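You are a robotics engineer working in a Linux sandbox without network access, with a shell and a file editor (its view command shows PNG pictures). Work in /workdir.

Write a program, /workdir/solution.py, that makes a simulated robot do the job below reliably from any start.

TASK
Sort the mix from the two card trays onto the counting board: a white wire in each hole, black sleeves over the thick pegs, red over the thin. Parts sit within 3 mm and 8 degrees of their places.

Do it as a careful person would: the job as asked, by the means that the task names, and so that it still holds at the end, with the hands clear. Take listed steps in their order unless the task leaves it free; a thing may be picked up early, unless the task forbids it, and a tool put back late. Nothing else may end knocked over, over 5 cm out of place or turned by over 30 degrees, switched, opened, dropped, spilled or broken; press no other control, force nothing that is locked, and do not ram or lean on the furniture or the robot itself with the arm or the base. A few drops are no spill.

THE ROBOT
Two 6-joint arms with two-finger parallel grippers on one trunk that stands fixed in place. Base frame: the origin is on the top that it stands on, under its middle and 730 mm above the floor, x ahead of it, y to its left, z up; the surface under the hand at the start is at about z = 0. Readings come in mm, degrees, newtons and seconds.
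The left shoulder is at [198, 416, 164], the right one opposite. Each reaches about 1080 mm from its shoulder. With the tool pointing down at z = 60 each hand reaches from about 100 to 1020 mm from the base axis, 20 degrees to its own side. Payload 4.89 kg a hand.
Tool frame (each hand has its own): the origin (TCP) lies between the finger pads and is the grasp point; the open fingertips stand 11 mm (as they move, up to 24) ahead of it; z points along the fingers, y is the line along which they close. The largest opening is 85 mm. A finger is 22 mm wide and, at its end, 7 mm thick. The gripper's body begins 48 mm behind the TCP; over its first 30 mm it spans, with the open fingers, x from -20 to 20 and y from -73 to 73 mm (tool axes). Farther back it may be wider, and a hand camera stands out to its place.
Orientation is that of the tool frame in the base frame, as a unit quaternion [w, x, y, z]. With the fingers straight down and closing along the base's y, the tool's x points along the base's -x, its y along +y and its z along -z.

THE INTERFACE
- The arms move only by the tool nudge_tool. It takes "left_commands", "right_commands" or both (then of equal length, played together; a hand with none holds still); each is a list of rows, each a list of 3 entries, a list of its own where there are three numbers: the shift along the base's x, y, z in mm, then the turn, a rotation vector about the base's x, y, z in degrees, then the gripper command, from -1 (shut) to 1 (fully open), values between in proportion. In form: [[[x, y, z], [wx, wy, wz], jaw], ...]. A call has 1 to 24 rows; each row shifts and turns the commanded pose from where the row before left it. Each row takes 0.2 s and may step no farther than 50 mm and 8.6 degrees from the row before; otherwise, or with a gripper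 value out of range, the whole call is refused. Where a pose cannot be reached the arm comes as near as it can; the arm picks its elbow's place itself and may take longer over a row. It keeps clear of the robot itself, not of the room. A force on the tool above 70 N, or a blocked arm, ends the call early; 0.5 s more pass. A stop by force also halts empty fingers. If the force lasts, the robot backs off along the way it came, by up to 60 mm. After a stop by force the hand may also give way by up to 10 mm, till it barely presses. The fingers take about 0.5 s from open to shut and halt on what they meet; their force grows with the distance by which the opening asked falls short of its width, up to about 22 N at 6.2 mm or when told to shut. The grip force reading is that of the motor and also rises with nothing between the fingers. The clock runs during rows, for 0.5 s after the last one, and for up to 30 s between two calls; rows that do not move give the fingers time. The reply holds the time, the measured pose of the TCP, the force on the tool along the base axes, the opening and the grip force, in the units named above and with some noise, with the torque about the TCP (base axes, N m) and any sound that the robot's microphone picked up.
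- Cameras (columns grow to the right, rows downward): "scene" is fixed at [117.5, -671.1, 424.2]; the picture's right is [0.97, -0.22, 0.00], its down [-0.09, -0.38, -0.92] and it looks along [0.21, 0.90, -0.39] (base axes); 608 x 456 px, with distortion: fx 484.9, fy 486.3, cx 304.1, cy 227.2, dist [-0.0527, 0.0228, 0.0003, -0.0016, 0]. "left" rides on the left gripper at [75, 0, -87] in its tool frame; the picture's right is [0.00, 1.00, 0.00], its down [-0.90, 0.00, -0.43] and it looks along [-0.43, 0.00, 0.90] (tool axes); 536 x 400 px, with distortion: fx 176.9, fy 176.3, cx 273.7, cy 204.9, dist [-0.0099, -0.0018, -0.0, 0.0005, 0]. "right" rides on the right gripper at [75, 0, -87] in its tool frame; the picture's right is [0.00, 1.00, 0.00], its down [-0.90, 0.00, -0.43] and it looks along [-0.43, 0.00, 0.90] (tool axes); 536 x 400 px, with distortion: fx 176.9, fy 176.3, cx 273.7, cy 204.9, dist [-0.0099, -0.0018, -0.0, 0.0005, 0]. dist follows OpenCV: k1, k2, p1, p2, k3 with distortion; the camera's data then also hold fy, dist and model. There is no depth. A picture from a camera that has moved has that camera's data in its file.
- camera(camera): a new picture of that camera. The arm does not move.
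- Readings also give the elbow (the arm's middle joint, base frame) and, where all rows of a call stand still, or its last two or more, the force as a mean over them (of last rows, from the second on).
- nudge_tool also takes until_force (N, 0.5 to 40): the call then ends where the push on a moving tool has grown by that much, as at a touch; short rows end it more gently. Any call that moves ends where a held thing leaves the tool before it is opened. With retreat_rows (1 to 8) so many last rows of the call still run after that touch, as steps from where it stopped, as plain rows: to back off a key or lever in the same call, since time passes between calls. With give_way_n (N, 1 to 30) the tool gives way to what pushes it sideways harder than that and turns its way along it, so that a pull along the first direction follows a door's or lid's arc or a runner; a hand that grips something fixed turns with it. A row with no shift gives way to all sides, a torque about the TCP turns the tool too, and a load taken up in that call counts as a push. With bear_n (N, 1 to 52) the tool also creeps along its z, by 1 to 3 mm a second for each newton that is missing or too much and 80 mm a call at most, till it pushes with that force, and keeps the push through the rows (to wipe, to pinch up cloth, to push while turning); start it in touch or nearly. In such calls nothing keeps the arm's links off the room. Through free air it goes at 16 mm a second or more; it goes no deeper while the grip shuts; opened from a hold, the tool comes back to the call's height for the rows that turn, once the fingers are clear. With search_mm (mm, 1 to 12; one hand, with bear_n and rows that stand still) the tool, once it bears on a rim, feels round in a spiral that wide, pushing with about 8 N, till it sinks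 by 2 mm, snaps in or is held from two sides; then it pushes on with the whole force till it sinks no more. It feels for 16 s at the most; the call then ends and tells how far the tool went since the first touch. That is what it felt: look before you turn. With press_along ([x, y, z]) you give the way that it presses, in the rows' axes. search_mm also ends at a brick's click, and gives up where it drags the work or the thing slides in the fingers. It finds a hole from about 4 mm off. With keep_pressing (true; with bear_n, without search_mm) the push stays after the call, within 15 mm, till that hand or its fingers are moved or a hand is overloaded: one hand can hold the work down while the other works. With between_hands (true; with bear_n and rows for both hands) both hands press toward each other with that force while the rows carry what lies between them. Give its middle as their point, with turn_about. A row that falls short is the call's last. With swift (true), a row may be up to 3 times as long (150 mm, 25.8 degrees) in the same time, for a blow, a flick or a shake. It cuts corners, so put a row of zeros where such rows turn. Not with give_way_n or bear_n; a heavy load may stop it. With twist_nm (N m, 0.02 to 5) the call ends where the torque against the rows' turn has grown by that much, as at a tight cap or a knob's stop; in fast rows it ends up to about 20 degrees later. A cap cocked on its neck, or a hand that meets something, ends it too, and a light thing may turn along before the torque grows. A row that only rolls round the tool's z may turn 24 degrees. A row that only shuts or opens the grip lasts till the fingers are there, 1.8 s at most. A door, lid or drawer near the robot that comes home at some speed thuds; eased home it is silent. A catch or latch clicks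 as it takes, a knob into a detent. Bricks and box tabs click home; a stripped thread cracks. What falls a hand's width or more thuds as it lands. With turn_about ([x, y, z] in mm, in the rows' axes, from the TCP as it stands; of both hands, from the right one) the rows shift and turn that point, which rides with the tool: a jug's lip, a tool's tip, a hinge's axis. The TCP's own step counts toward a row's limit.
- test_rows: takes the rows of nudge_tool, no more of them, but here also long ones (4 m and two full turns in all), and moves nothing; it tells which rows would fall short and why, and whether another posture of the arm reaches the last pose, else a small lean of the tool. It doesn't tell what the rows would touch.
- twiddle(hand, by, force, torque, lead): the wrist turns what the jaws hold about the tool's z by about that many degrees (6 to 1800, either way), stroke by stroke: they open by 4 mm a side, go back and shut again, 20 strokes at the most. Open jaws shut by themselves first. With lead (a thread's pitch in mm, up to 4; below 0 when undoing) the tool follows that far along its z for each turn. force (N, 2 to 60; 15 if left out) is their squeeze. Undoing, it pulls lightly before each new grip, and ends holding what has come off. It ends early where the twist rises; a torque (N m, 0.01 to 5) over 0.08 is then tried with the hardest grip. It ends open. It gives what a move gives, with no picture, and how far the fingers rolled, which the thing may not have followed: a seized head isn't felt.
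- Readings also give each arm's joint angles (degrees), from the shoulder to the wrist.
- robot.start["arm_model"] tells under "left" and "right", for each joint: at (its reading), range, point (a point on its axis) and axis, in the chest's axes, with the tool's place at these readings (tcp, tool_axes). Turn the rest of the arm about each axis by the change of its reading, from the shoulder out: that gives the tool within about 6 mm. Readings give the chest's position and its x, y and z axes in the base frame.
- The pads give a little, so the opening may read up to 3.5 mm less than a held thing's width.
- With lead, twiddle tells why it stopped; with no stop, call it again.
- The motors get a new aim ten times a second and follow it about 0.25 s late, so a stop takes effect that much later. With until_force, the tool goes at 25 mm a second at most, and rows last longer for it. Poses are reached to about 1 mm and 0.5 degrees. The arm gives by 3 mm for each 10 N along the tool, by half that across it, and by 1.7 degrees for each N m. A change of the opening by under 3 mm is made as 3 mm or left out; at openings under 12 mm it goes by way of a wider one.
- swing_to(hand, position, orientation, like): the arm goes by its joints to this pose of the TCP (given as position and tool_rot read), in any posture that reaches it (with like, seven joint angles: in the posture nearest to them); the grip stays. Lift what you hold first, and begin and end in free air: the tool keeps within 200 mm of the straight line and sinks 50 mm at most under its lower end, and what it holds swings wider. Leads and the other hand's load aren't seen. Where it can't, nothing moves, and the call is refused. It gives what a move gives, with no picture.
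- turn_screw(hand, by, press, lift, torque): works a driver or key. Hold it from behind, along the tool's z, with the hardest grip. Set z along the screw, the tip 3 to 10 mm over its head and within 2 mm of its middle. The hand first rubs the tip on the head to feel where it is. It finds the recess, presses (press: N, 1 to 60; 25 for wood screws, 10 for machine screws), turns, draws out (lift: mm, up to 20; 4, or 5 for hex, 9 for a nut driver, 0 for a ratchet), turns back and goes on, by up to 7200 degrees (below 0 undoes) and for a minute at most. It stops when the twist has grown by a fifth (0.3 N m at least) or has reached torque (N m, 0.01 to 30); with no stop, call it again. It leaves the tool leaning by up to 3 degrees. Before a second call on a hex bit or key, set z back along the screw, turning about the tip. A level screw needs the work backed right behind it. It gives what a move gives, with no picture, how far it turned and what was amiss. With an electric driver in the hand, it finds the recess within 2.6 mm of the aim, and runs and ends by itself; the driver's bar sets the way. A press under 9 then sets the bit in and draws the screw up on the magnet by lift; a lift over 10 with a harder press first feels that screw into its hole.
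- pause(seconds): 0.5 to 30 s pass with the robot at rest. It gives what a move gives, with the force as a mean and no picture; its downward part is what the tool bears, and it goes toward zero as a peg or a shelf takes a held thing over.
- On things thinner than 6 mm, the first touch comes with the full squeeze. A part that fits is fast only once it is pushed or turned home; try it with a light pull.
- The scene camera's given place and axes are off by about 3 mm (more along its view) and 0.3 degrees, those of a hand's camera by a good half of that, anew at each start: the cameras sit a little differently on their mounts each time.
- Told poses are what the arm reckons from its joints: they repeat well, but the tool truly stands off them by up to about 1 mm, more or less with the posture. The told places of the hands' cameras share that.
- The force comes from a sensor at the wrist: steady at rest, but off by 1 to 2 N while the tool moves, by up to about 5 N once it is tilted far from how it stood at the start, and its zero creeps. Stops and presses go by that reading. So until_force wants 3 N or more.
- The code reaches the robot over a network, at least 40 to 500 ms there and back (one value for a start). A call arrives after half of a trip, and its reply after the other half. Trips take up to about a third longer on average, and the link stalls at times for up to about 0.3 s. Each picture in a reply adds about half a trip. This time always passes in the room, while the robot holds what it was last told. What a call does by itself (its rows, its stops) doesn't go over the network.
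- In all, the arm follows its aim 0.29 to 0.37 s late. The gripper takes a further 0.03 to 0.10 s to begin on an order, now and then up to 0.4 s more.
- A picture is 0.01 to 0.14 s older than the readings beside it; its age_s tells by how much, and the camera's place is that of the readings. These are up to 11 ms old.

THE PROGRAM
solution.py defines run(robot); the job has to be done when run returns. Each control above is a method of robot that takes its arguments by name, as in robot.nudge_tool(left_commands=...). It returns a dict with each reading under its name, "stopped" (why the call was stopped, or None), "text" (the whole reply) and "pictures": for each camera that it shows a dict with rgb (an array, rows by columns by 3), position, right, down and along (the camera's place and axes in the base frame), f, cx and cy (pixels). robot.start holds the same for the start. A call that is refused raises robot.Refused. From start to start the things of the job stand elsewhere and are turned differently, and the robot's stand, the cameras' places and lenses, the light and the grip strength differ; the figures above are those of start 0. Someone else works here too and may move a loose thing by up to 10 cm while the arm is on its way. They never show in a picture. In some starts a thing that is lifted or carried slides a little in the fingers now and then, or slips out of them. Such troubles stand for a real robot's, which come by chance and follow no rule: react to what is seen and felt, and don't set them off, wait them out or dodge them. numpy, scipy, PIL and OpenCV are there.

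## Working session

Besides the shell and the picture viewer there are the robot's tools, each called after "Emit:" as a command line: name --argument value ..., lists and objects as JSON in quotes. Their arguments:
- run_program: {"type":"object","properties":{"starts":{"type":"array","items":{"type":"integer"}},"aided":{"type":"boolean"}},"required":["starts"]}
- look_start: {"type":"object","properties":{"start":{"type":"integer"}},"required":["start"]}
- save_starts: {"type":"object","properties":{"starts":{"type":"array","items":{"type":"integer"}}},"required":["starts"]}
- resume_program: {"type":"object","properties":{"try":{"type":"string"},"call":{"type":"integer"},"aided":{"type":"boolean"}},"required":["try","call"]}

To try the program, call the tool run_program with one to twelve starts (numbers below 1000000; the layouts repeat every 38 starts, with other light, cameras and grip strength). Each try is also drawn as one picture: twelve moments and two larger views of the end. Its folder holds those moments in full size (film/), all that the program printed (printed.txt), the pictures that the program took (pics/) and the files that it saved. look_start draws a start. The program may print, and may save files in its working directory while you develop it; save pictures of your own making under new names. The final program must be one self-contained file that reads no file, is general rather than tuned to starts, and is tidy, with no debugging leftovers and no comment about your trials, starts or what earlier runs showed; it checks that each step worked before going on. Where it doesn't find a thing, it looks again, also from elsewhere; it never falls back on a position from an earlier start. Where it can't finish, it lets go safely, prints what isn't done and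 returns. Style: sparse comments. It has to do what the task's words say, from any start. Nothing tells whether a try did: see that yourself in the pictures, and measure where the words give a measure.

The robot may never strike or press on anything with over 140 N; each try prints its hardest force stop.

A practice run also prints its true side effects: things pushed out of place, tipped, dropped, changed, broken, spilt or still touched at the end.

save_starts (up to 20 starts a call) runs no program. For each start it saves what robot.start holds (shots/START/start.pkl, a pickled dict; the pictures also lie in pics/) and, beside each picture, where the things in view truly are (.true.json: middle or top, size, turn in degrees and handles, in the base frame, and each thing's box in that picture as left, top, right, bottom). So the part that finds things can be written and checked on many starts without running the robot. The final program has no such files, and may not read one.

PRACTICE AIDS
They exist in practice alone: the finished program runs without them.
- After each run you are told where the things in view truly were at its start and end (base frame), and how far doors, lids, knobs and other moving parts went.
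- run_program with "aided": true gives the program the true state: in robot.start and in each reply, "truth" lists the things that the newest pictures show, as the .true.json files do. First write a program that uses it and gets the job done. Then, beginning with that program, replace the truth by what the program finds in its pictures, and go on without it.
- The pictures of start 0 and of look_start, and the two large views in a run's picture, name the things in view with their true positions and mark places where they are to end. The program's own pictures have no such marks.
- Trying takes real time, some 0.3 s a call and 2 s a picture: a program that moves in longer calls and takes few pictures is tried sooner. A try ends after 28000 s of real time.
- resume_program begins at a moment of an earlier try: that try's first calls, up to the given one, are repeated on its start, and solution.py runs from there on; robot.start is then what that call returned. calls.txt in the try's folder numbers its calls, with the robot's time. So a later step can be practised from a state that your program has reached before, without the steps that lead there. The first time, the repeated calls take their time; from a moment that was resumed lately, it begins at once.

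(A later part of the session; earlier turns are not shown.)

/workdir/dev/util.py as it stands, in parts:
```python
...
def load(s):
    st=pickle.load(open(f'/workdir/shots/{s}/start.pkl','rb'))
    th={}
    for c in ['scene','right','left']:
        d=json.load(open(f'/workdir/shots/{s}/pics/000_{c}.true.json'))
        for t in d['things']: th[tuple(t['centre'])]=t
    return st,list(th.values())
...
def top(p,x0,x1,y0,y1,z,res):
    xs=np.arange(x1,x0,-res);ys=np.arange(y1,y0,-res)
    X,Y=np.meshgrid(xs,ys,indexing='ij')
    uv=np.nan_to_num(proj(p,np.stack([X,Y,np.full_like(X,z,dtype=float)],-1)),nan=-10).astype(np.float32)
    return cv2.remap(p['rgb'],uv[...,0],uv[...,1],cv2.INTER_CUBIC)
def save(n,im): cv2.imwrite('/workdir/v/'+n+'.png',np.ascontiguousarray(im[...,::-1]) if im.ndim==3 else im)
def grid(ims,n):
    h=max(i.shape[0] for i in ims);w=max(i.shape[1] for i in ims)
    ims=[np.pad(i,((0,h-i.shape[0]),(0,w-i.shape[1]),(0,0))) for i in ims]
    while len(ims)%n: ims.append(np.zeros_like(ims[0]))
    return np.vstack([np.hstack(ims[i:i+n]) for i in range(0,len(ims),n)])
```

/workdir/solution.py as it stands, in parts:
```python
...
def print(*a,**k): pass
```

Emit:
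run_program --starts '[0,1,2,3,4,5,6,7,8,9,10,35]' --aided true

```text
start 0: the program ran to its end; ended at 24 s after 17 calls; force stops 0; side effects: none; picture: runs/009_start0/film.png
truly, at the start (base frame, mm): white wire offcut middle [288.0, 544.0, 13.0], turned -169.0 degrees; black rubber sleeve middle [352.0, 556.0, 10.0], turned -150.0 degrees; red plastic sleeve middle [365.0, 493.0, 8.0], turned -150.0 degrees; white wire offcut middle [296.0, 480.0, 13.0], turned 8.0 degrees; black rubber sleeve middle [374.0, 426.0, 10.0], turned -150.0 degrees; black rubber sleeve middle [227.0, 503.0, 10.0], turned -150.0 degrees; white wire offcut middle [311.0, 416.0, 13.0], turned -170.0 degrees; red plastic sleeve middle [239.0, 426.0, 8.0], turned -150.0 degrees; red plastic sleeve middle [248.0, -78.0, 8.0], turned 7.0 degrees; white wire offcut middle [311.0, -95.0, 13.0], turned 7.0 degrees; black rubber sleeve middle [372.0, -130.0, 10.0], turned 7.0 degrees; black rubber sleeve middle [233.0, -144.0, 10.0], turned 7.0 degrees; white wire offcut middle [300.0, -160.0, 13.0], turned 167.0 degrees; red plastic sleeve middle [356.0, -207.0, 8.0], turned 7.0 degrees; white wire offcut middle [284.0, -220.0, 13.0], turned -10.0 degrees; black rubber sleeve middle [220.0, -211.0, 10.0], turned 7.0 degrees
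truly, at the end (base frame, mm): white wire offcut middle [288.0, 544.0, 13.0], turned -169.0 degrees; black rubber sleeve middle [352.0, 556.0, 10.0], turned -150.0 degrees; red plastic sleeve middle [365.0, 493.0, 8.0], turned -150.0 degrees; white wire offcut middle [296.0, 480.0, 13.0], turned 8.0 degrees; black rubber sleeve middle [374.0, 426.0, 10.0], turned -150.0 degrees; black rubber sleeve middle [227.0, 503.0, 10.0], turned -150.0 degrees; white wire offcut middle [311.0, 416.0, 13.0], turned -170.0 degrees; red plastic sleeve middle [239.0, 426.0, 8.0], turned -150.0 degrees; red plastic sleeve middle [248.0, -78.0, 8.0], turned 7.0 degrees; white wire offcut middle [311.0, -95.0, 13.0], turned 7.0 degrees; black rubber sleeve middle [372.0, -130.0, 10.0], turned 7.0 degrees; black rubber sleeve middle [233.0, -144.0, 10.0], turned 7.0 degrees; white wire offcut middle [300.0, -160.0, 13.0], turned 167.0 degrees; red plastic sleeve middle [356.0, -207.0, 8.0], turned 7.0 degrees; white wire offcut middle [284.0, -220.0, 13.0], turned -10.0 degrees; black rubber sleeve middle [220.0, -211.0, 10.0], turned 7.0 degrees

start 1: the program ran to its end; ended at 16 s after 17 calls; force stops 0; side effects: none; picture: runs/009_start1/film.png
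truly, at the start (base frame, mm): white wire offcut middle [309.0, 564.0, 13.0], turned -178.0 degrees; black rubber sleeve middle [374.0, 567.0, 10.0], turned -159.0 degrees; red plastic sleeve middle [377.0, 503.0, 8.0], turned -159.0 degrees; white wire offcut middle [307.0, 500.0, 13.0], turned 0.0 degrees; black rubber sleeve middle [376.0, 435.0, 10.0], turned -159.0 degrees; black rubber sleeve middle [243.0, 533.0, 10.0], turned -159.0 degrees; white wire offcut middle [312.0, 434.0, 13.0], turned -178.0 degrees; red plastic sleeve middle [242.0, 455.0, 8.0], turned -159.0 degrees; red plastic sleeve middle [263.0, -56.0, 8.0], turned -5.0 degrees; white wire offcut middle [322.0, -86.0, 13.0], turned -4.0 degrees; black rubber sleeve middle [373.0, -133.0, 10.0], turned -4.0 degrees; black rubber sleeve middle [235.0, -118.0, 10.0], turned -4.0 degrees; white wire offcut middle [297.0, -148.0, 13.0], turned 156.0 degrees; red plastic sleeve middle [343.0, -205.0, 8.0], turned -4.0 degrees; white wire offcut middle [270.0, -203.0, 13.0], turned -22.0 degrees; black rubber sleeve middle [209.0, -181.0, 10.0], turned -5.0 degrees
truly, at the end (base frame, mm): white wire offcut middle [309.0, 564.0, 13.0], turned -178.0 degrees; black rubber sleeve middle [374.0, 567.0, 10.0], turned -159.0 degrees; red plastic sleeve middle [377.0, 503.0, 8.0], turned -159.0 degrees; white wire offcut middle [307.0, 500.0, 13.0], turned 0.0 degrees; black rubber sleeve middle [376.0, 435.0, 10.0], turned -159.0 degrees; black rubber sleeve middle [243.0, 533.0, 10.0], turned -159.0 degrees; white wire offcut middle [312.0, 434.0, 13.0], turned -178.0 degrees; red plastic sleeve middle [242.0, 455.0, 8.0], turned -159.0 degrees; red plastic sleeve middle [263.0, -56.0, 8.0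], turned -5.0 degrees; white wire offcut middle [322.0, -86.0, 13.0], turned -4.0 degrees; black rubber sleeve middle [373.0, -133.0, 10.0], turned -4.0 degrees; black rubber sleeve middle [235.0, -118.0, 10.0], turned -4.0 degrees; white wire offcut middle [297.0, -148.0, 13.0], turned 156.0 degrees; red plastic sleeve middle [343.0, -205.0, 8.0], turned -4.0 degrees; white wire offcut middle [270.0, -203.0, 13.0], turned -22.0 degrees; black rubber sleeve middle [209.0, -181.0, 10.0], turned -5.0 degrees

start 2: the program ran to its end; ended at 17 s after 17 calls; force stops 0; side effects: none; picture: runs/009_start2/film.png
truly, at the start (base frame, mm): white wire offcut middle [477.0, 596.0, 13.0], turned 160.0 degrees; black rubber sleeve middle [538.0, 574.0, 10.0], turned 179.0 degrees; red plastic sleeve middle [516.0, 513.0, 8.0], turned 179.0 degrees; white wire offcut middle [450.0, 538.0, 13.0], turned -23.0 degrees; black rubber sleeve middle [489.0, 451.0, 10.0], turned 179.0 degrees; black rubber sleeve middle [403.0, 593.0, 10.0], turned 179.0 degrees; white wire offcut middle [429.0, 475.0, 13.0], turned 159.0 degrees; red plastic sleeve middle [374.0, 521.0, 8.0], turned 179.0 degrees; red plastic sleeve middle [153.0, -82.0, 8.0], turned 52.0 degrees; white wire offcut middle [210.0, -49.0, 13.0], turned 52.0 degrees; black rubber sleeve middle [278.0, -32.0, 10.0], turned 52.0 degrees; black rubber sleeve middle [189.0, -139.0, 10.0], turned 52.0 degrees; white wire offcut middle [248.0, -104.0, 13.0], turned -148.0 degrees; red plastic sleeve middle [321.0, -97.0, 8.0], turned 52.0 degrees; white wire offcut middle [279.0, -157.0, 13.0], turned 34.0 degrees; black rubber sleeve middle [227.0, -196.0, 10.0], turned 52.0 degrees
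truly, at the end (base frame, mm): white wire offcut middle [477.0, 596.0, 13.0], turned 160.0 degrees; black rubber sleeve middle [538.0, 574.0, 10.0], turned 179.0 degrees; red plastic sleeve middle [516.0, 513.0, 8.0], turned 179.0 degrees; white wire offcut middle [450.0, 538.0, 13.0], turned -23.0 degrees; black rubber sleeve middle [489.0, 451.0, 10.0], turned 179.0 degrees; black rubber sleeve middle [403.0, 593.0, 10.0], turned 179.0 degrees; white wire offcut middle [429.0, 475.0, 13.0], turned 159.0 degrees; red plastic sleeve middle [374.0, 521.0, 8.0], turned 179.0 degrees; red plastic sleeve middle [153.0, -82.0, 8.0], turned 52.0 degrees; white wire offcut middle [210.0, -49.0, 13.0], turned 52.0 degrees; black rubber sleeve middle [278.0, -32.0, 10.0], turned 52.0 degrees; black rubber sleeve middle [189.0, -139.0, 10.0], turned 52.0 degrees; white wire offcut middle [248.0, -104.0, 13.0], turned -148.0 degrees; red plastic sleeve middle [321.0, -97.0, 8.0], turned 52.0 degrees; white wire offcut middle [279.0, -157.0, 13.0], turned 34.0 degrees; black rubber sleeve middle [227.0, -196.0, 10.0], turned 52.0 degrees

start 3: the program ran to its end; ended at 18 s after 17 calls; force stops 0; side effects: none; picture: runs/009_start3/film.png
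truly, at the start (base frame, mm): white wire offcut middle [412.0, 582.0, 13.0], turned 159.0 degrees; black rubber sleeve middle [472.0, 558.0, 10.0], turned 178.0 degrees; red plastic sleeve middle [449.0, 498.0, 8.0], turned 177.0 degrees; white wire offcut middle [384.0, 524.0, 13.0], turned -24.0 degrees; black rubber sleeve middle [420.0, 437.0, 10.0], turned 178.0 degrees; black rubber sleeve middle [338.0, 580.0, 10.0], turned 178.0 degrees; white wire offcut middle [362.0, 462.0, 13.0], turned 158.0 degrees; red plastic sleeve middle [307.0, 509.0, 8.0], turned 178.0 degrees; red plastic sleeve middle [227.0, -75.0, 8.0], turned 29.0 degrees; white wire offcut middle [292.0, -68.0, 13.0], turned 29.0 degrees; black rubber sleeve middle [361.0, -78.0, 10.0], turned 29.0 degrees; black rubber sleeve middle [238.0, -142.0, 10.0], turned 29.0 degrees; white wire offcut middle [306.0, -132.0, 13.0], turned -171.0 degrees; red plastic sleeve middle [376.0, -154.0, 8.0], turned 29.0 degrees; white wire offcut middle [314.0, -194.0, 13.0], turned 12.0 degrees; black rubber sleeve middle [250.0, -209.0, 10.0], turned 29.0 degrees
truly, at the end (base frame, mm): white wire offcut middle [412.0, 582.0, 13.0], turned 159.0 degrees; black rubber sleeve middle [472.0, 558.0, 10.0], turned 178.0 degrees; red plastic sleeve middle [449.0, 498.0, 8.0], turned 177.0 degrees; white wire offcut middle [384.0, 524.0, 13.0], turned -24.0 degrees; black rubber sleeve middle [420.0, 437.0, 10.0], turned 178.0 degrees; black rubber sleeve middle [338.0, 580.0, 10.0], turned 178.0 degrees; white wire offcut middle [362.0, 462.0, 13.0], turned 158.0 degrees; red plastic sleeve middle [307.0, 509.0, 8.0], turned 178.0 degrees; red plastic sleeve middle [227.0, -75.0, 8.0], turned 29.0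 degrees; white wire offcut middle [292.0, -68.0, 13.0], turned 29.0 degrees; black rubber sleeve middle [361.0, -78.0, 10.0], turned 29.0 degrees; black rubber sleeve middle [238.0, -142.0, 10.0], turned 29.0 degrees; white wire offcut middle [306.0, -132.0, 13.0], turned -171.0 degrees; red plastic sleeve middle [376.0, -154.0, 8.0], turned 29.0 degrees; white wire offcut middle [314.0, -194.0, 13.0], turned 12.0 degrees; black rubber sleeve middle [250.0, -209.0, 10.0], turned 29.0 degrees

start 4: the program ran to its end; ended at 21 s after 17 calls; force stops 0; side effects: none; picture: runs/009_start4/film.png
truly, at the start (base frame, mm): white wire offcut middle [286.0, 589.0, 13.0], turned -177.0 degrees; black rubber sleeve middle [351.0, 592.0, 10.0], turned -158.0 degrees; red plastic sleeve middle [354.0, 528.0, 8.0], turned -158.0 degrees; white wire offcut middle [284.0, 525.0, 13.0], turned 0.0 degrees; black rubber sleeve middle [354.0, 460.0, 10.0], turned -158.0 degrees; black rubber sleeve middle [220.0, 558.0, 10.0], turned -158.0 degrees; white wire offcut middle [290.0, 459.0, 13.0], turned -178.0 degrees; red plastic sleeve middle [220.0, 480.0, 8.0], turned -158.0 degrees; red plastic sleeve middle [279.0, -77.0, 8.0], turned 5.0 degrees; white wire offcut middle [342.0, -97.0, 13.0], turned 5.0 degrees; black rubber sleeve middle [401.0, -135.0, 10.0], turned 5.0 degrees; black rubber sleeve middle [262.0, -143.0, 10.0], turned 5.0 degrees; white wire offcut middle [328.0, -162.0, 13.0], turned 165.0 degrees; red plastic sleeve middle [383.0, -211.0, 8.0], turned 5.0 degrees; white wire offcut middle [310.0, -221.0, 13.0], turned -13.0 degrees; black rubber sleeve middle [246.0, -209.0, 10.0], turned 5.0 degrees
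truly, at the end (base frame, mm): white wire offcut middle [286.0, 589.0, 13.0], turned -177.0 degrees; black rubber sleeve middle [351.0, 592.0, 10.0], turned -158.0 degrees; red plastic sleeve middle [354.0, 528.0, 8.0], turned -158.0 degrees; white wire offcut middle [284.0, 525.0, 13.0], turned 0.0 degrees; black rubber sleeve middle [354.0, 460.0, 10.0], turned -158.0 degrees; black rubber sleeve middle [220.0, 558.0, 10.0], turned -158.0 degrees; white wire offcut middle [290.0, 459.0, 13.0], turned -178.0 degrees; red plastic sleeve middle [220.0, 480.0, 8.0], turned -158.0 degrees; red plastic sleeve middle [279.0, -77.0, 8.0], turned 5.0 degrees; white wire offcut middle [342.0, -97.0, 13.0], turned 5.0 degrees; black rubber sleeve middle [401.0, -135.0, 10.0], turned 5.0 degrees; black rubber sleeve middle [262.0, -143.0, 10.0], turned 5.0 degrees; white wire offcut middle [328.0, -162.0, 13.0], turned 165.0 degrees; red plastic sleeve middle [383.0, -211.0, 8.0], turned 5.0 degrees; white wire offcut middle [310.0, -221.0, 13.0], turned -13.0 degrees; black rubber sleeve middle [246.0, -209.0, 10.0], turned 5.0 degrees

start 5: the program ran to its end; ended at 24 s after 17 calls; force stops 0; side effects: none; picture: runs/009_start5/film.png
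truly, at the start (base frame, mm): white wire offcut middle [301.0, 606.0, 13.0], turned 177.0 degrees; black rubber sleeve middle [366.0, 603.0, 10.0], turned -164.0 degrees; red plastic sleeve middle [363.0, 539.0, 8.0], turned -164.0 degrees; white wire offcut middle [293.0, 543.0, 13.0], turned -6.0 degrees; black rubber sleeve middle [356.0, 472.0, 10.0], turned -164.0 degrees; black rubber sleeve middle [232.0, 582.0, 10.0], turned -164.0 degrees; white wire offcut middle [292.0, 477.0, 13.0], turned 176.0 degrees; red plastic sleeve middle [225.0, 504.0, 8.0], turned -164.0 degrees; red plastic sleeve middle [222.0, 0.0, 8.0], turned 5.0 degrees; white wire offcut middle [285.0, -20.0, 13.0], turned 5.0 degrees; black rubber sleeve middle [344.0, -57.0, 10.0], turned 5.0 degrees; black rubber sleeve middle [205.0, -66.0, 10.0], turned 5.0 degrees; white wire offcut middle [271.0, -84.0, 13.0], turned 165.0 degrees; red plastic sleeve middle [326.0, -133.0, 8.0], turned 5.0 degrees; white wire offcut middle [253.0, -144.0, 13.0], turned -12.0 degrees; black rubber sleeve middle [189.0, -132.0, 10.0], turned 5.0 degrees
truly, at the end (base frame, mm): white wire offcut middle [301.0, 606.0, 13.0], turned 177.0 degrees; black rubber sleeve middle [366.0, 603.0, 10.0], turned -164.0 degrees; red plastic sleeve middle [363.0, 539.0, 8.0], turned -164.0 degrees; white wire offcut middle [293.0, 543.0, 13.0], turned -6.0 degrees; black rubber sleeve middle [356.0, 472.0, 10.0], turned -164.0 degrees; black rubber sleeve middle [232.0, 582.0, 10.0], turned -164.0 degrees; white wire offcut middle [292.0, 477.0, 13.0], turned 176.0 degrees; red plastic sleeve middle [225.0, 504.0, 8.0], turned -164.0 degrees; red plastic sleeve middle [222.0, 0.0, 8.0], turned 5.0 degrees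; white wire offcut middle [285.0, -20.0, 13.0], turned 5.0 degrees; black rubber sleeve middle [344.0, -57.0, 10.0], turned 5.0 degrees; black rubber sleeve middle [205.0, -66.0, 10.0], turned 5.0 degrees; white wire offcut middle [271.0, -84.0, 13.0], turned 165.0 degrees; red plastic sleeve middle [326.0, -133.0, 8.0], turned 5.0 degrees; white wire offcut middle [253.0, -144.0, 13.0], turned -12.0 degrees; black rubber sleeve middle [189.0, -132.0, 10.0], turned 5.0 degrees

start 6: the program ran to its end; ended at 17 s after 17 calls; force stops 0; side effects: none; picture: runs/009_start6/film.png
truly, at the start (base frame, mm): white wire offcut middle [520.0, 488.0, 13.0], turned 126.0 degrees; black rubber sleeve middle [559.0, 436.0, 10.0], turned 145.0 degrees; red plastic sleeve middle [507.0, 398.0, 8.0], turned 145.0 degrees; white wire offcut middle [466.0, 455.0, 13.0], turned -56.0 degrees; black rubber sleeve middle [450.0, 361.0, 10.0], turned 145.0 degrees; black rubber sleeve middle [457.0, 527.0, 10.0], turned 145.0 degrees; white wire offcut middle [414.0, 414.0, 13.0], turned 126.0 degrees; red plastic sleeve middle [392.0, 483.0, 8.0], turned 145.0 degrees; red plastic sleeve middle [154.0, -60.0, 8.0], turned -12.0 degrees; white wire offcut middle [209.0, -97.0, 13.0], turned -11.0 degrees; black rubber sleeve middle [254.0, -150.0, 10.0], turned -12.0 degrees; black rubber sleeve middle [118.0, -118.0, 10.0], turned -12.0 degrees; white wire offcut middle [177.0, -155.0, 13.0], turned 149.0 degrees; red plastic sleeve middle [216.0, -217.0, 8.0], turned -11.0 degrees; white wire offcut middle [143.0, -207.0, 13.0], turned -29.0 degrees; black rubber sleeve middle [85.0, -178.0, 10.0], turned -12.0 degrees
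truly, at the end (base frame, mm): white wire offcut middle [520.0, 488.0, 13.0], turned 126.0 degrees; black rubber sleeve middle [559.0, 436.0, 10.0], turned 145.0 degrees; red plastic sleeve middle [507.0, 398.0, 8.0], turned 145.0 degrees; white wire offcut middle [466.0, 455.0, 13.0], turned -56.0 degrees; black rubber sleeve middle [450.0, 361.0, 10.0], turned 145.0 degrees; black rubber sleeve middle [457.0, 527.0, 10.0], turned 145.0 degrees; white wire offcut middle [414.0, 414.0, 13.0], turned 126.0 degrees; red plastic sleeve middle [392.0, 483.0, 8.0], turned 145.0 degrees; red plastic sleeve middle [154.0, -60.0, 8.0], turned -12.0 degrees; white wire offcut middle [209.0, -97.0, 13.0], turned -11.0 degrees; black rubber sleeve middle [254.0, -150.0, 10.0], turned -12.0 degrees; black rubber sleeve middle [118.0, -118.0, 10.0], turned -12.0 degrees; white wire offcut middle [177.0, -155.0, 13.0], turned 149.0 degrees; red plastic sleeve middle [216.0, -217.0, 8.0], turned -11.0 degrees; white wire offcut middle [143.0, -207.0, 13.0], turned -29.0 degrees; black rubber sleeve middle [85.0, -178.0, 10.0], turned -12.0 degrees

start 7: the program ran to its end; ended at 18 s after 17 calls; force stops 0; side effects: none; picture: runs/009_start7/film.png
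truly, at the start (base frame, mm): white wire offcut middle [341.0, 583.0, 13.0], turned 177.0 degrees; black rubber sleeve middle [406.0, 580.0, 10.0], turned -164.0 degrees; red plastic sleeve middle [403.0, 516.0, 8.0], turned -164.0 degrees; white wire offcut middle [333.0, 520.0, 13.0], turned -6.0 degrees; black rubber sleeve middle [396.0, 449.0, 10.0], turned -164.0 degrees; black rubber sleeve middle [272.0, 559.0, 10.0], turned -164.0 degrees; white wire offcut middle [332.0, 454.0, 13.0], turned 176.0 degrees; red plastic sleeve middle [265.0, 481.0, 8.0], turned -164.0 degrees; red plastic sleeve middle [240.0, 8.0, 8.0], turned -1.0 degrees; white wire offcut middle [301.0, -18.0, 13.0], turned -1.0 degrees; black rubber sleeve middle [356.0, -61.0, 10.0], turned -1.0 degrees; black rubber sleeve middle [216.0, -56.0, 10.0], turned -1.0 degrees; white wire offcut middle [281.0, -81.0, 13.0], turned 159.0 degrees; red plastic sleeve middle [330.0, -135.0, 8.0], turned -1.0 degrees; white wire offcut middle [257.0, -139.0, 13.0], turned -18.0 degrees; black rubber sleeve middle [194.0, -120.0, 10.0], turned -1.0 degrees
truly, at the end (base frame, mm): white wire offcut middle [341.0, 583.0, 13.0], turned 177.0 degrees; black rubber sleeve middle [406.0, 580.0, 10.0], turned -164.0 degrees; red plastic sleeve middle [403.0, 516.0, 8.0], turned -164.0 degrees; white wire offcut middle [333.0, 520.0, 13.0], turned -6.0 degrees; black rubber sleeve middle [396.0, 449.0, 10.0], turned -164.0 degrees; black rubber sleeve middle [272.0, 559.0, 10.0], turned -164.0 degrees; white wire offcut middle [332.0, 454.0, 13.0], turned 176.0 degrees; red plastic sleeve middle [265.0, 481.0, 8.0], turned -164.0 degrees; red plastic sleeve middle [240.0, 8.0, 8.0], turned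 -1.0 degrees; white wire offcut middle [301.0, -18.0, 13.0], turned -1.0 degrees; black rubber sleeve middle [356.0, -61.0, 10.0], turned -1.0 degrees; black rubber sleeve middle [216.0, -56.0, 10.0], turned -1.0 degrees; white wire offcut middle [281.0, -81.0, 13.0], turned 159.0 degrees; red plastic sleeve middle [330.0, -135.0, 8.0], turned -1.0 degrees; white wire offcut middle [257.0, -139.0, 13.0], turned -18.0 degrees; black rubber sleeve middle [194.0, -120.0, 10.0], turned -1.0 degrees

start 8: the program ran to its end; ended at 15 s after 17 calls; force stops 0; side effects: none; picture: runs/009_start8/film.png
truly, at the start (base frame, mm): white wire offcut middle [360.0, 583.0, 13.0], turned -171.0 degrees; black rubber sleeve middle [425.0, 593.0, 10.0], turned -153.0 degrees; red plastic sleeve middle [434.0, 530.0, 8.0], turned -153.0 degrees; white wire offcut middle [365.0, 519.0, 13.0], turned 6.0 degrees; black rubber sleeve middle [440.0, 462.0, 10.0], turned -153.0 degrees; black rubber sleeve middle [297.0, 546.0, 10.0], turned -153.0 degrees; white wire offcut middle [377.0, 454.0, 13.0], turned -172.0 degrees; red plastic sleeve middle [306.0, 468.0, 8.0], turned -153.0 degrees; red plastic sleeve middle [381.0, -75.0, 8.0], turned 32.0 degrees; white wire offcut middle [446.0, -63.0, 13.0], turned 33.0 degrees; black rubber sleeve middle [516.0, -69.0, 10.0], turned 32.0 degrees; black rubber sleeve middle [396.0, -141.0, 10.0], turned 32.0 degrees; white wire offcut middle [464.0, -127.0, 13.0], turned -168.0 degrees; red plastic sleeve middle [535.0, -145.0, 8.0], turned 33.0 degrees; white wire offcut middle [475.0, -188.0, 13.0], turned 15.0 degrees; black rubber sleeve middle [413.0, -207.0, 10.0], turned 32.0 degrees
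truly, at the end (base frame, mm): white wire offcut middle [360.0, 583.0, 13.0], turned -171.0 degrees; black rubber sleeve middle [425.0, 593.0, 10.0], turned -153.0 degrees; red plastic sleeve middle [434.0, 530.0, 8.0], turned -153.0 degrees; white wire offcut middle [365.0, 519.0, 13.0], turned 6.0 degrees; black rubber sleeve middle [440.0, 462.0, 10.0], turned -153.0 degrees; black rubber sleeve middle [297.0, 546.0, 10.0], turned -153.0 degrees; white wire offcut middle [377.0, 454.0, 13.0], turned -172.0 degrees; red plastic sleeve middle [306.0, 468.0, 8.0], turned -153.0 degrees; red plastic sleeve middle [381.0, -75.0, 8.0], turned 32.0 degrees; white wire offcut middle [446.0, -63.0, 13.0], turned 33.0 degrees; black rubber sleeve middle [516.0, -69.0, 10.0], turned 32.0 degrees; black rubber sleeve middle [396.0, -141.0, 10.0], turned 32.0 degrees; white wire offcut middle [464.0, -127.0, 13.0], turned -168.0 degrees; red plastic sleeve middle [535.0, -145.0, 8.0], turned 33.0 degrees; white wire offcut middle [475.0, -188.0, 13.0], turned 15.0 degrees; black rubber sleeve middle [413.0, -207.0, 10.0], turned 32.0 degrees

start 9: the program ran to its end; ended at 20 s after 17 calls; force stops 0; side effects: none; picture: runs/009_start9/film.png
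truly, at the start (base frame, mm): white wire offcut middle [466.0, 598.0, 13.0], turned 165.0 degrees; black rubber sleeve middle [528.0, 581.0, 10.0], turned -176.0 degrees; red plastic sleeve middle [512.0, 519.0, 8.0], turned -176.0 degrees; white wire offcut middle [444.0, 538.0, 13.0], turned -18.0 degrees; black rubber sleeve middle [490.0, 455.0, 10.0], turned -176.0 degrees; black rubber sleeve middle [393.0, 589.0, 10.0], turned -176.0 degrees; white wire offcut middle [429.0, 473.0, 13.0], turned 164.0 degrees; red plastic sleeve middle [369.0, 514.0, 8.0], turned -176.0 degrees; red plastic sleeve middle [260.0, 3.0, 8.0], turned -12.0 degrees; white wire offcut middle [315.0, -35.0, 13.0], turned -12.0 degrees; black rubber sleeve middle [360.0, -88.0, 10.0], turned -12.0 degrees; black rubber sleeve middle [224.0, -55.0, 10.0], turned -12.0 degrees; white wire offcut middle [282.0, -93.0, 13.0], turned 148.0 degrees; red plastic sleeve middle [320.0, -155.0, 8.0], turned -12.0 degrees; white wire offcut middle [247.0, -144.0, 13.0], turned -30.0 degrees; black rubber sleeve middle [190.0, -114.0, 10.0], turned -12.0 degrees
truly, at the end (base frame, mm): white wire offcut middle [466.0, 598.0, 13.0], turned 165.0 degrees; black rubber sleeve middle [528.0, 581.0, 10.0], turned -176.0 degrees; red plastic sleeve middle [512.0, 519.0, 8.0], turned -176.0 degrees; white wire offcut middle [444.0, 538.0, 13.0], turned -18.0 degrees; black rubber sleeve middle [490.0, 455.0, 10.0], turned -176.0 degrees; black rubber sleeve middle [393.0, 589.0, 10.0], turned -176.0 degrees; white wire offcut middle [429.0, 473.0, 13.0], turned 164.0 degrees; red plastic sleeve middle [369.0, 514.0, 8.0], turned -176.0 degrees; red plastic sleeve middle [260.0, 3.0, 8.0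], turned -12.0 degrees; white wire offcut middle [315.0, -35.0, 13.0], turned -12.0 degrees; black rubber sleeve middle [360.0, -88.0, 10.0], turned -12.0 degrees; black rubber sleeve middle [224.0, -55.0, 10.0], turned -12.0 degrees; white wire offcut middle [282.0, -93.0, 13.0], turned 148.0 degrees; red plastic sleeve middle [320.0, -155.0, 8.0], turned -12.0 degrees; white wire offcut middle [247.0, -144.0, 13.0], turned -30.0 degrees; black rubber sleeve middle [190.0, -114.0, 10.0], turned -12.0 degrees

start 10: the program ran to its end; ended at 17 s after 17 calls; force stops 0; side effects: none; picture: runs/009_start10/film.png
truly, at the start (base frame, mm): white wire offcut middle [287.0, 585.0, 13.0], turned -167.0 degrees; black rubber sleeve middle [351.0, 600.0, 10.0], turned -148.0 degrees; red plastic sleeve middle [365.0, 538.0, 8.0], turned -148.0 degrees; white wire offcut middle [297.0, 522.0, 13.0], turned 10.0 degrees; black rubber sleeve middle [376.0, 470.0, 10.0], turned -148.0 degrees; black rubber sleeve middle [228.0, 543.0, 10.0], turned -148.0 degrees; white wire offcut middle [314.0, 458.0, 13.0], turned -168.0 degrees; red plastic sleeve middle [242.0, 466.0, 8.0], turned -148.0 degrees; red plastic sleeve middle [293.0, -16.0, 8.0], turned 5.0 degrees; white wire offcut middle [357.0, -35.0, 13.0], turned 6.0 degrees; black rubber sleeve middle [416.0, -71.0, 10.0], turned 6.0 degrees; black rubber sleeve middle [277.0, -82.0, 10.0], turned 6.0 degrees; white wire offcut middle [343.0, -99.0, 13.0], turned 166.0 degrees; red plastic sleeve middle [399.0, -148.0, 8.0], turned 6.0 degrees; white wire offcut middle [326.0, -159.0, 13.0], turned -12.0 degrees; black rubber sleeve middle [262.0, -148.0, 10.0], turned 6.0 degrees
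truly, at the end (base frame, mm): white wire offcut middle [287.0, 585.0, 13.0], turned -167.0 degrees; black rubber sleeve middle [351.0, 600.0, 10.0], turned -148.0 degrees; red plastic sleeve middle [365.0, 538.0, 8.0], turned -148.0 degrees; white wire offcut middle [297.0, 522.0, 13.0], turned 10.0 degrees; black rubber sleeve middle [376.0, 470.0, 10.0], turned -148.0 degrees; black rubber sleeve middle [228.0, 543.0, 10.0], turned -148.0 degrees; white wire offcut middle [314.0, 458.0, 13.0], turned -168.0 degrees; red plastic sleeve middle [242.0, 466.0, 8.0], turned -148.0 degrees; red plastic sleeve middle [293.0, -16.0, 8.0], turned 5.0 degrees; white wire offcut middle [357.0, -35.0, 13.0], turned 6.0 degrees; black rubber sleeve middle [416.0, -71.0, 10.0], turned 6.0 degrees; black rubber sleeve middle [277.0, -82.0, 10.0], turned 6.0 degrees; white wire offcut middle [343.0, -99.0, 13.0], turned 166.0 degrees; red plastic sleeve middle [399.0, -148.0, 8.0], turned 6.0 degrees; white wire offcut middle [326.0, -159.0, 13.0], turned -12.0 degrees; black rubber sleeve middle [262.0, -148.0, 10.0], turned 6.0 degrees

start 35: the program ran to its end; ended at 16 s after 17 calls; force stops 0; side effects: none; picture: runs/009_start35/film.png
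truly, at the start (base frame, mm): white wire offcut middle [551.0, 493.0, 13.0], turned 118.0 degrees; black rubber sleeve middle [581.0, 435.0, 10.0], turned 137.0 degrees; red plastic sleeve middle [525.0, 405.0, 8.0], turned 137.0 degrees; white wire offcut middle [492.0, 467.0, 13.0], turned -65.0 degrees; black rubber sleeve middle [463.0, 377.0, 10.0], turned 137.0 degrees; black rubber sleeve middle [494.0, 540.0, 10.0], turned 137.0 degrees; white wire offcut middle [435.0, 435.0, 13.0], turned 117.0 degrees; red plastic sleeve middle [424.0, 506.0, 8.0], turned 137.0 degrees; red plastic sleeve middle [188.0, -38.0, 8.0], turned -28.0 degrees; white wire offcut middle [230.0, -89.0, 13.0], turned -28.0 degrees; black rubber sleeve middle [259.0, -152.0, 10.0], turned -28.0 degrees; black rubber sleeve middle [138.0, -83.0, 10.0], turned -28.0 degrees; black rubber sleeve middle [88.0, -130.0, 10.0], turned -28.0 degrees; leaflet middle [570.0, 54.0, 133.0], turned -135.0 degrees; card tray middle [491.0, 465.0, 10.0], turned -154.0 degrees; card tray middle [185.0, -131.0, 10.0], turned -137.0 degrees
truly, at the end (base frame, mm): white wire offcut middle [551.0, 493.0, 13.0], turned 118.0 degrees; black rubber sleeve middle [581.0, 435.0, 10.0], turned 137.0 degrees; red plastic sleeve middle [525.0, 405.0, 8.0], turned 137.0 degrees; white wire offcut middle [492.0, 467.0, 13.0], turned -65.0 degrees; black rubber sleeve middle [463.0, 377.0, 10.0], turned 137.0 degrees; black rubber sleeve middle [494.0, 540.0, 10.0], turned 137.0 degrees; white wire offcut middle [435.0, 435.0, 13.0], turned 117.0 degrees; red plastic sleeve middle [424.0, 506.0, 8.0], turned 137.0 degrees; red plastic sleeve middle [188.0, -38.0, 8.0], turned -28.0 degrees; white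 wire offcut middle [230.0, -89.0, 13.0], turned -28.0 degrees; black rubber sleeve middle [259.0, -152.0, 10.0], turned -28.0 degrees; black rubber sleeve middle [138.0, -83.0, 10.0], turned -28.0 degrees; white wire offcut middle [183.0, -135.0, 13.0], turned 132.0 degrees; red plastic sleeve middle [202.0, -206.0, 8.0], turned -28.0 degrees; white wire offcut middle [135.0, -175.0, 13.0], turned -46.0 degrees; black rubber sleeve middle [88.0, -130.0, 10.0], turned -28.0 degrees
```

```bash
cd /workdir/dev; python - <<'EOF'
from util import *
import glob
seen={}
for s in range(40):
    st,T=load(s)
    for t in T:
        if t['name'] not in ('white wire offcut','black rubber sleeve','red plastic sleeve'): seen.setdefault(t['name'],[]).append((s,t['centre'],t['size'],t['yaw'],t['tilt']))
for k,v in seen.items(): print(k,len(v),v[:3])
ims=[]
for s in (2,35):
    L=pickle.load(open(f'../runs/009_start{s}/log.pkl','rb'))
    for i in (1,3,6): ims.append(list(L[i]['pictures'].values())[0]['rgb'])
save('a',grid(ims,3))
EOF
```

```text
leaflet 2 [(23, [610.0, 105.0, 133.0], [420.0, 193.0, 265.0], -88.0, 0), (35, [570.0, 54.0, 133.0], [420.0, 193.0, 265.0], -135.0, 0)]
card tray 2 [(35, [491.0, 465.0, 10.0], [240.0, 220.0, 20.0], -154.0, 0), (35, [185.0, -131.0, 10.0], [240.0, 220.0, 20.0], -137.0, 0)]
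```

View /workdir/v/a.png

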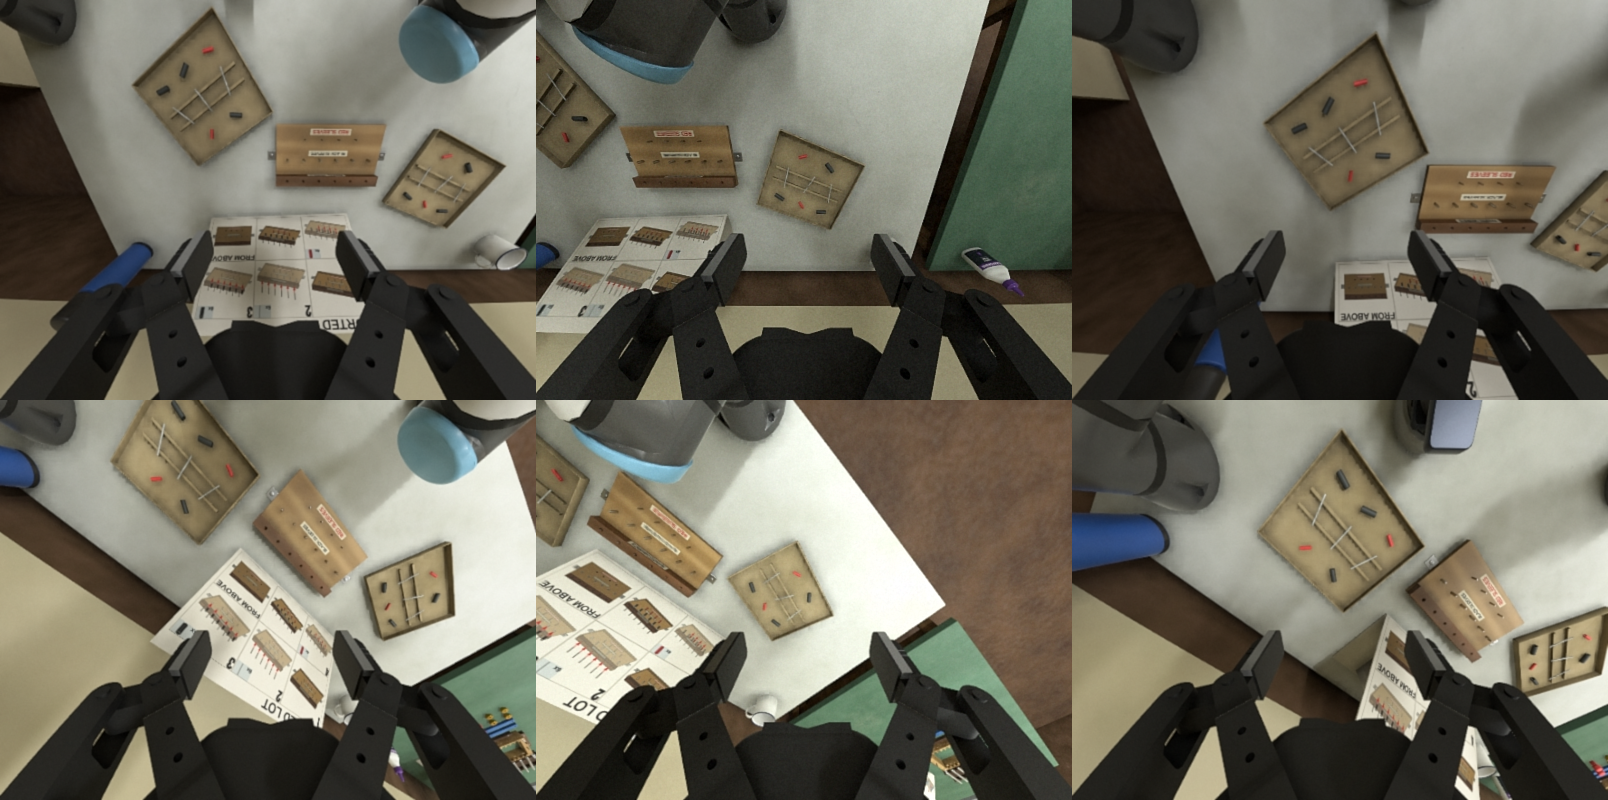

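```bash
cd /workdir/dev; python - <<'EOF'
from util import *
ims=[]
for s in (0,1,2,3,4,5,6,7,8,9,10,35):
    L=pickle.load(open(f'../runs/009_start{s}/log.pkl','rb'))
    for i in (5,6)[s%2:s%2+1]:
        p=list(L[i]['pictures'].values())[0];c=np.array(L[i][L[i]['cam']+'_position'])-[50,0,0]
        ims.append(top(p,c[0]-160,c[0]+160,c[1]-160,c[1]+160,8,1.))
save('a',grid(ims,4))
EOF
```

```text
(no output)
```

View /workdir/v/a.png

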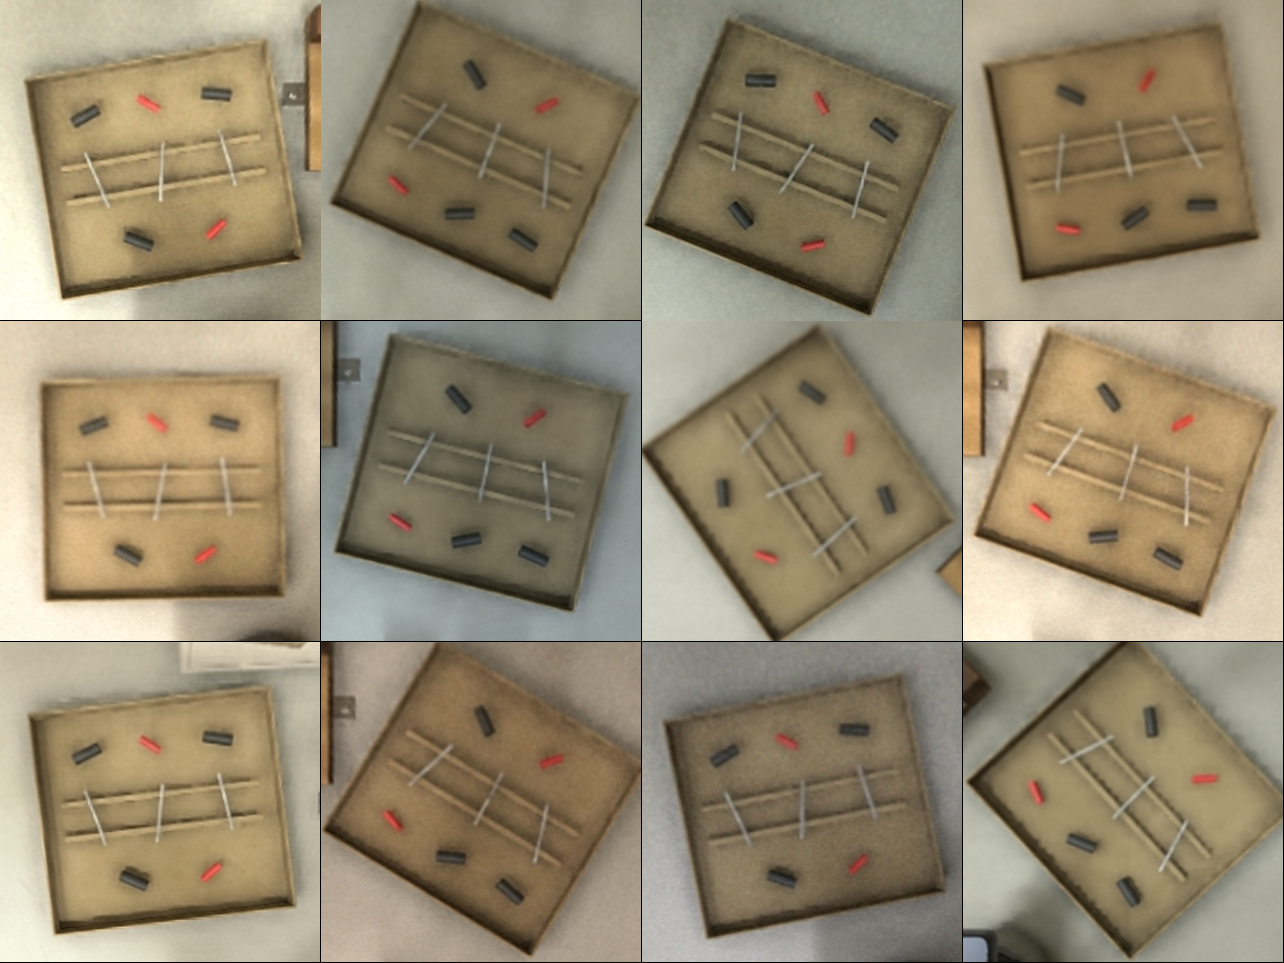

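```bash
mkdir -p /workdir/src; cd /workdir/src; cat > a_geometry.py <<'EOF'
"""Sort wires and sleeves from two card trays onto the counting board."""
from dataclasses import dataclass

import cv2
import numpy as np
from scipy import ndimage
from scipy.optimize import least_squares
from scipy.spatial.transform import Rotation
from scipy.special import ndtr

X, Y, Z = np.eye(3)
SIDES = ("left", "right")


def turn(vector):
    return Rotation.from_rotvec(vector, degrees=True).as_matrix()


def turn_between(old, new):
    return Rotation.from_matrix(new @ old.T).as_rotvec(degrees=True)


def unit(v):
    return v / np.linalg.norm(v, axis=-1, keepdims=True)


def heading(azimuth):
    return turn(azimuth * Z)[:, 0]


def azimuth_of(v):
    return np.degrees(np.arctan2(v[1], v[0]))


def leaning(azimuth, lean):
    """Tool axes with the fingers leaning toward azimuth; lean > 0 puts the camera underneath."""
    return turn(azimuth * Z) @ turn(-lean * Y) @ np.diag([-1.0, 1.0, -1.0])


@dataclass
class Pose:
    p: np.ndarray
    R: np.ndarray

    def __call__(self, points):
        return np.asarray(points, float) @ self.R.T + self.p

    def local(self, points):
        return (np.asarray(points, float) - self.p) @ self.R

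    def moved(self, shift):
        return Pose(self.p + shift, self.R)


def flat(x, y, yaw, z=0.0):
    return Pose(np.array([x, y, z], float), turn(yaw * Z))


# ---------------------------------------------------------------- arm model

SHOULDER = np.array([60.0, -420.0, 164.0])
MIRROR = {"right": np.array([1.0, 1.0, 1.0]), "left": np.array([1.0, -1.0, 1.0])}
UPPER_ARM, FOREARM, WRIST_SIDE, WRIST_LINK, HAND = 425.0, 392.0, 134.0, 100.0, 242.0
JOINT_RANGE = np.radians([[-160, -60, 15, -55, 20, -168], [160, 100, 162, 260, 160, 168]])
PAD_CORNER = np.array([11.0, 0.0, 24.0])


def inverse(side, pose):
    """Joint angles (elbow up) of a tool pose, or None if it is out of reach."""
    m = MIRROR[side]
    x, z = pose.R[:, 0] * m, pose.R[:, 2] * m
    wrist = pose.p * m - HAND * z - SHOULDER
    radius = np.hypot(*wrist[:2])
    if radius <= WRIST_SIDE:
        return None
    pan = np.arctan2(wrist[1], wrist[0]) - np.arcsin(WRIST_SIDE / radius)
    out, across = np.array([[np.cos(pan), np.sin(pan), 0], [-np.sin(pan), np.cos(pan), 0]])
    pitch = np.arctan2(-z @ out, -z[2])
    link = out * np.cos(pitch) - Z * np.sin(pitch)
    a, b = (wrist - WRIST_LINK * link) @ np.array([out, Z]).T
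    cosine = (a * a + b * b - UPPER_ARM**2 - FOREARM**2) / (2 * UPPER_ARM * FOREARM)
    if abs(cosine) >= 1:
        return None
    elbow = np.arccos(cosine)
    lift = np.arctan2(a, b) - np.arctan2(FOREARM * np.sin(elbow), UPPER_ARM + FOREARM * cosine)
    roll = np.arctan2(-x @ np.cross(z, link), -x @ link)
    return np.array([pan, lift, elbow, lift + elbow - pitch, np.arccos(z @ across), roll])


def in_range(q):
    return q is not None and bool(np.all((q > JOINT_RANGE[0]) & (q < JOINT_RANGE[1])))


def forward(side, q):
    """For rows of joint angles: tool places, tool axes and the centres of the arm's spheres."""
    q = np.atleast_2d(q).T[..., None]
    out = np.cos(q[0]) * X + np.sin(q[0]) * Y
    across = np.cos(q[0]) * Y - np.sin(q[0]) * X
    pitch = q[1] + q[2] - q[3]
    shoulder = SHOULDER + 0 * out
    elbow = shoulder + UPPER_ARM * (np.sin(q[1]) * out + np.cos(q[1]) * Z)
    end = elbow + FOREARM * (np.sin(q[1] + q[2]) * out + np.cos(q[1] + q[2]) * Z)
    link = np.cos(pitch) * out - np.sin(pitch) * Z
    z = np.cos(q[4]) * across - np.sin(q[4]) * (np.cos(pitch) * Z + np.sin(pitch) * out)
    x = -np.cos(q[5]) * link - np.sin(q[5]) * np.cross(z, link)
    bend = end + WRIST_SIDE * across
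    wrist = bend + WRIST_LINK * link
    tubes = [(shoulder - 140 * Z, shoulder + 20 * Z),
             (shoulder + 38 * across, shoulder + 158 * across),
             (shoulder + 138 * across, elbow + 138 * across),
             (elbow + 27 * across, elbow + 147 * across),
             (elbow + 7 * across, end + 7 * across),
             (end - 13 * across, bend),
             (bend - 10 * link, wrist + 10 * link),
             (wrist - 20 * z, wrist + 110 * z)]
    m = MIRROR[side]
    centres = np.concatenate([np.linspace(a, b, n, axis=1) for (a, b), n in zip(tubes, TUBE_COUNTS)], 1)
    return (wrist + HAND * z) * m, np.stack([x * m, np.cross(z * m, x * m), z * m], -1), centres * m


TUBE_COUNTS = [5, 4, 12, 4, 14, 5, 5, 6]
TUBE_RADII = np.repeat([65.0, 60, 52, 56, 40, 41, 41, 41], TUBE_COUNTS)
TUBE = np.repeat(np.arange(8), TUBE_COUNTS)


def hand_spheres(width):
    """Spheres (x, y, z, radius) that cover the nearly shut gripper and its camera, in tool axes."""
    half = width / 2
    finger = [(x, half + y, z, 0.5) for y in (0.5, 6.5) for x, z in
              [(x, 23.5) for x in np.linspace(-10.5, 10.5, 8)]
              + [(x, z) for x in (-10.5, 10.5) for z in (20, 16, 11, 5, -2, -10)]]
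    finger += [(x, half + 9, z, 4) for x in (-7, 0, 7) for z in (16, 10, 3, -5)]
    finger += [(x, half + y, -20, 9) for x in (-6, 6) for y in (9, 22)]
    finger += [(x, half + 10, z, 9) for x in (-11, 11) for z in (-36, -50, -65, -80)]
    finger += [(0, y, z, 14) for y, z in ((half + 28, -34), (half / 2 + 38, -47), (half / 2 + 48, -62), (40, -80))]
    body = [(0, 0, -70, 22), (0, 0, -105, 40), (-42, -9, -95, 17), (-42, 9, -95, 17), (-42, 0, -110, 22),
            (82, 0, -98, 22), (60, 0, -112, 12), (45, 0, -122, 12)]
    return np.array(finger + [(x, -y, z, r) for x, y, z, r in finger] + body, float)
EOF
cd /workdir; cat src/a_geometry.py > solution.py; cat >> solution.py <<'EOF'
import pickle,re
def run(robot):
    rng=np.random.default_rng(0);out=[]
    r=robot.start;side='left'
    def cur(r): return Pose(np.array(r[side+'_position']),Rotation.from_quat(np.roll(r[side+'_tool_rot'],-1)).as_matrix())
    def rows(p0,qs):
        P,R,_=forward(side,qs);o=[]
        for p,Rr in zip(P,R):
            o.append([(p-p0.p).tolist(),turn_between(p0.R,Rr).tolist(),-.6]);p0=Pose(p,Rr)
        return o
    robot.nudge_tool(right_commands=[[[0,-20,5],[0,0,0],1]]*20)
    q0=inverse(side,cur(r));q1=inverse(side,Pose(np.array([400,480,400.]),leaning(0,0)))
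    r=robot.nudge_tool(left_commands=rows(cur(r),np.linspace(q0,q1,25)[1:]))
    p0=cur(r);q0=inverse(side,p0);H=hand_spheres(17)
    while len(out)<700:
        rad=rng.uniform(140,420);a=rng.uniform(-70,70);th=rng.choice([0,20,30,45,-60,-45])
        pose=Pose(np.array([60,420,rng.uniform(25,120)])+rad*heading(a),leaning(rng.uniform(-180,180),th))
        q=inverse(side,pose)
        if q is None or abs(q[5])>2.9 or q[2]>2.86 or q[3]>4.6: continue
        P,R,C=forward(side,q);S=np.r_[C[0][TUBE>=5],pose(H[:,:3])];rr=np.r_[TUBE_RADII[TUBE>=5],H[:,3]]
        d=(np.linalg.norm(S[:,None]-C[0][TUBE<3],axis=2)-rr[:,None]-TUBE_RADII[TUBE<3]).min()
        if d>70 or d<-20: continue
        s=1-np.linspace(1,0,25)[1:]**2.2;qs=q0+s[:,None]*(q-q0)
        try: t=robot.test_rows(left_commands=rows(p0,qs))
        except robot.Refused as e: continue
        out.append((qs,t['text']))
    pickle.dump(out,open('log.pkl','wb'))
EOF
```

```text
(no output)
```

Emit:
run_program --starts '[0]' --aided true

```text
start 0: the program ran to its end; ended at 300 s after 702 calls; force stops 0; side effects: none; picture: runs/010_start0/film.png
truly, at the start (base frame, mm): white wire offcut middle [288.0, 544.0, 13.0], turned -169.0 degrees; black rubber sleeve middle [352.0, 556.0, 10.0], turned -150.0 degrees; red plastic sleeve middle [365.0, 493.0, 8.0], turned -150.0 degrees; white wire offcut middle [296.0, 480.0, 13.0], turned 8.0 degrees; black rubber sleeve middle [374.0, 426.0, 10.0], turned -150.0 degrees; black rubber sleeve middle [227.0, 503.0, 10.0], turned -150.0 degrees; white wire offcut middle [311.0, 416.0, 13.0], turned -170.0 degrees; red plastic sleeve middle [239.0, 426.0, 8.0], turned -150.0 degrees; red plastic sleeve middle [248.0, -78.0, 8.0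], turned 7.0 degrees; white wire offcut middle [311.0, -95.0, 13.0], turned 7.0 degrees; black rubber sleeve middle [372.0, -130.0, 10.0], turned 7.0 degrees; black rubber sleeve middle [233.0, -144.0, 10.0], turned 7.0 degrees; white wire offcut middle [300.0, -160.0, 13.0], turned 167.0 degrees; red plastic sleeve middle [356.0, -207.0, 8.0], turned 7.0 degrees; white wire offcut middle [284.0, -220.0, 13.0], turned -10.0 degrees; black rubber sleeve middle [220.0, -211.0, 10.0], turned 7.0 degrees
truly, at the end (base frame, mm): white wire offcut middle [288.0, 544.0, 13.0], turned -169.0 degrees; black rubber sleeve middle [352.0, 556.0, 10.0], turned -150.0 degrees; red plastic sleeve middle [365.0, 493.0, 8.0], turned -150.0 degrees; white wire offcut middle [296.0, 480.0, 13.0], turned 8.0 degrees; black rubber sleeve middle [374.0, 426.0, 10.0], turned -150.0 degrees; black rubber sleeve middle [227.0, 503.0, 10.0], turned -150.0 degrees; white wire offcut middle [311.0, 416.0, 13.0], turned -170.0 degrees; red plastic sleeve middle [239.0, 426.0, 8.0], turned -150.0 degrees; red plastic sleeve middle [248.0, -78.0, 8.0], turned 7.0 degrees; white wire offcut middle [311.0, -95.0, 13.0], turned 7.0 degrees; black rubber sleeve middle [372.0, -130.0, 10.0], turned 7.0 degrees; black rubber sleeve middle [233.0, -144.0, 10.0], turned 7.0 degrees; white wire offcut middle [300.0, -160.0, 13.0], turned 167.0 degrees; red plastic sleeve middle [356.0, -207.0, 8.0], turned 7.0 degrees; white wire offcut middle [284.0, -220.0, 13.0], turned -10.0 degrees; black rubber sleeve middle [220.0, -211.0, 10.0], turned 7.0 degrees
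```

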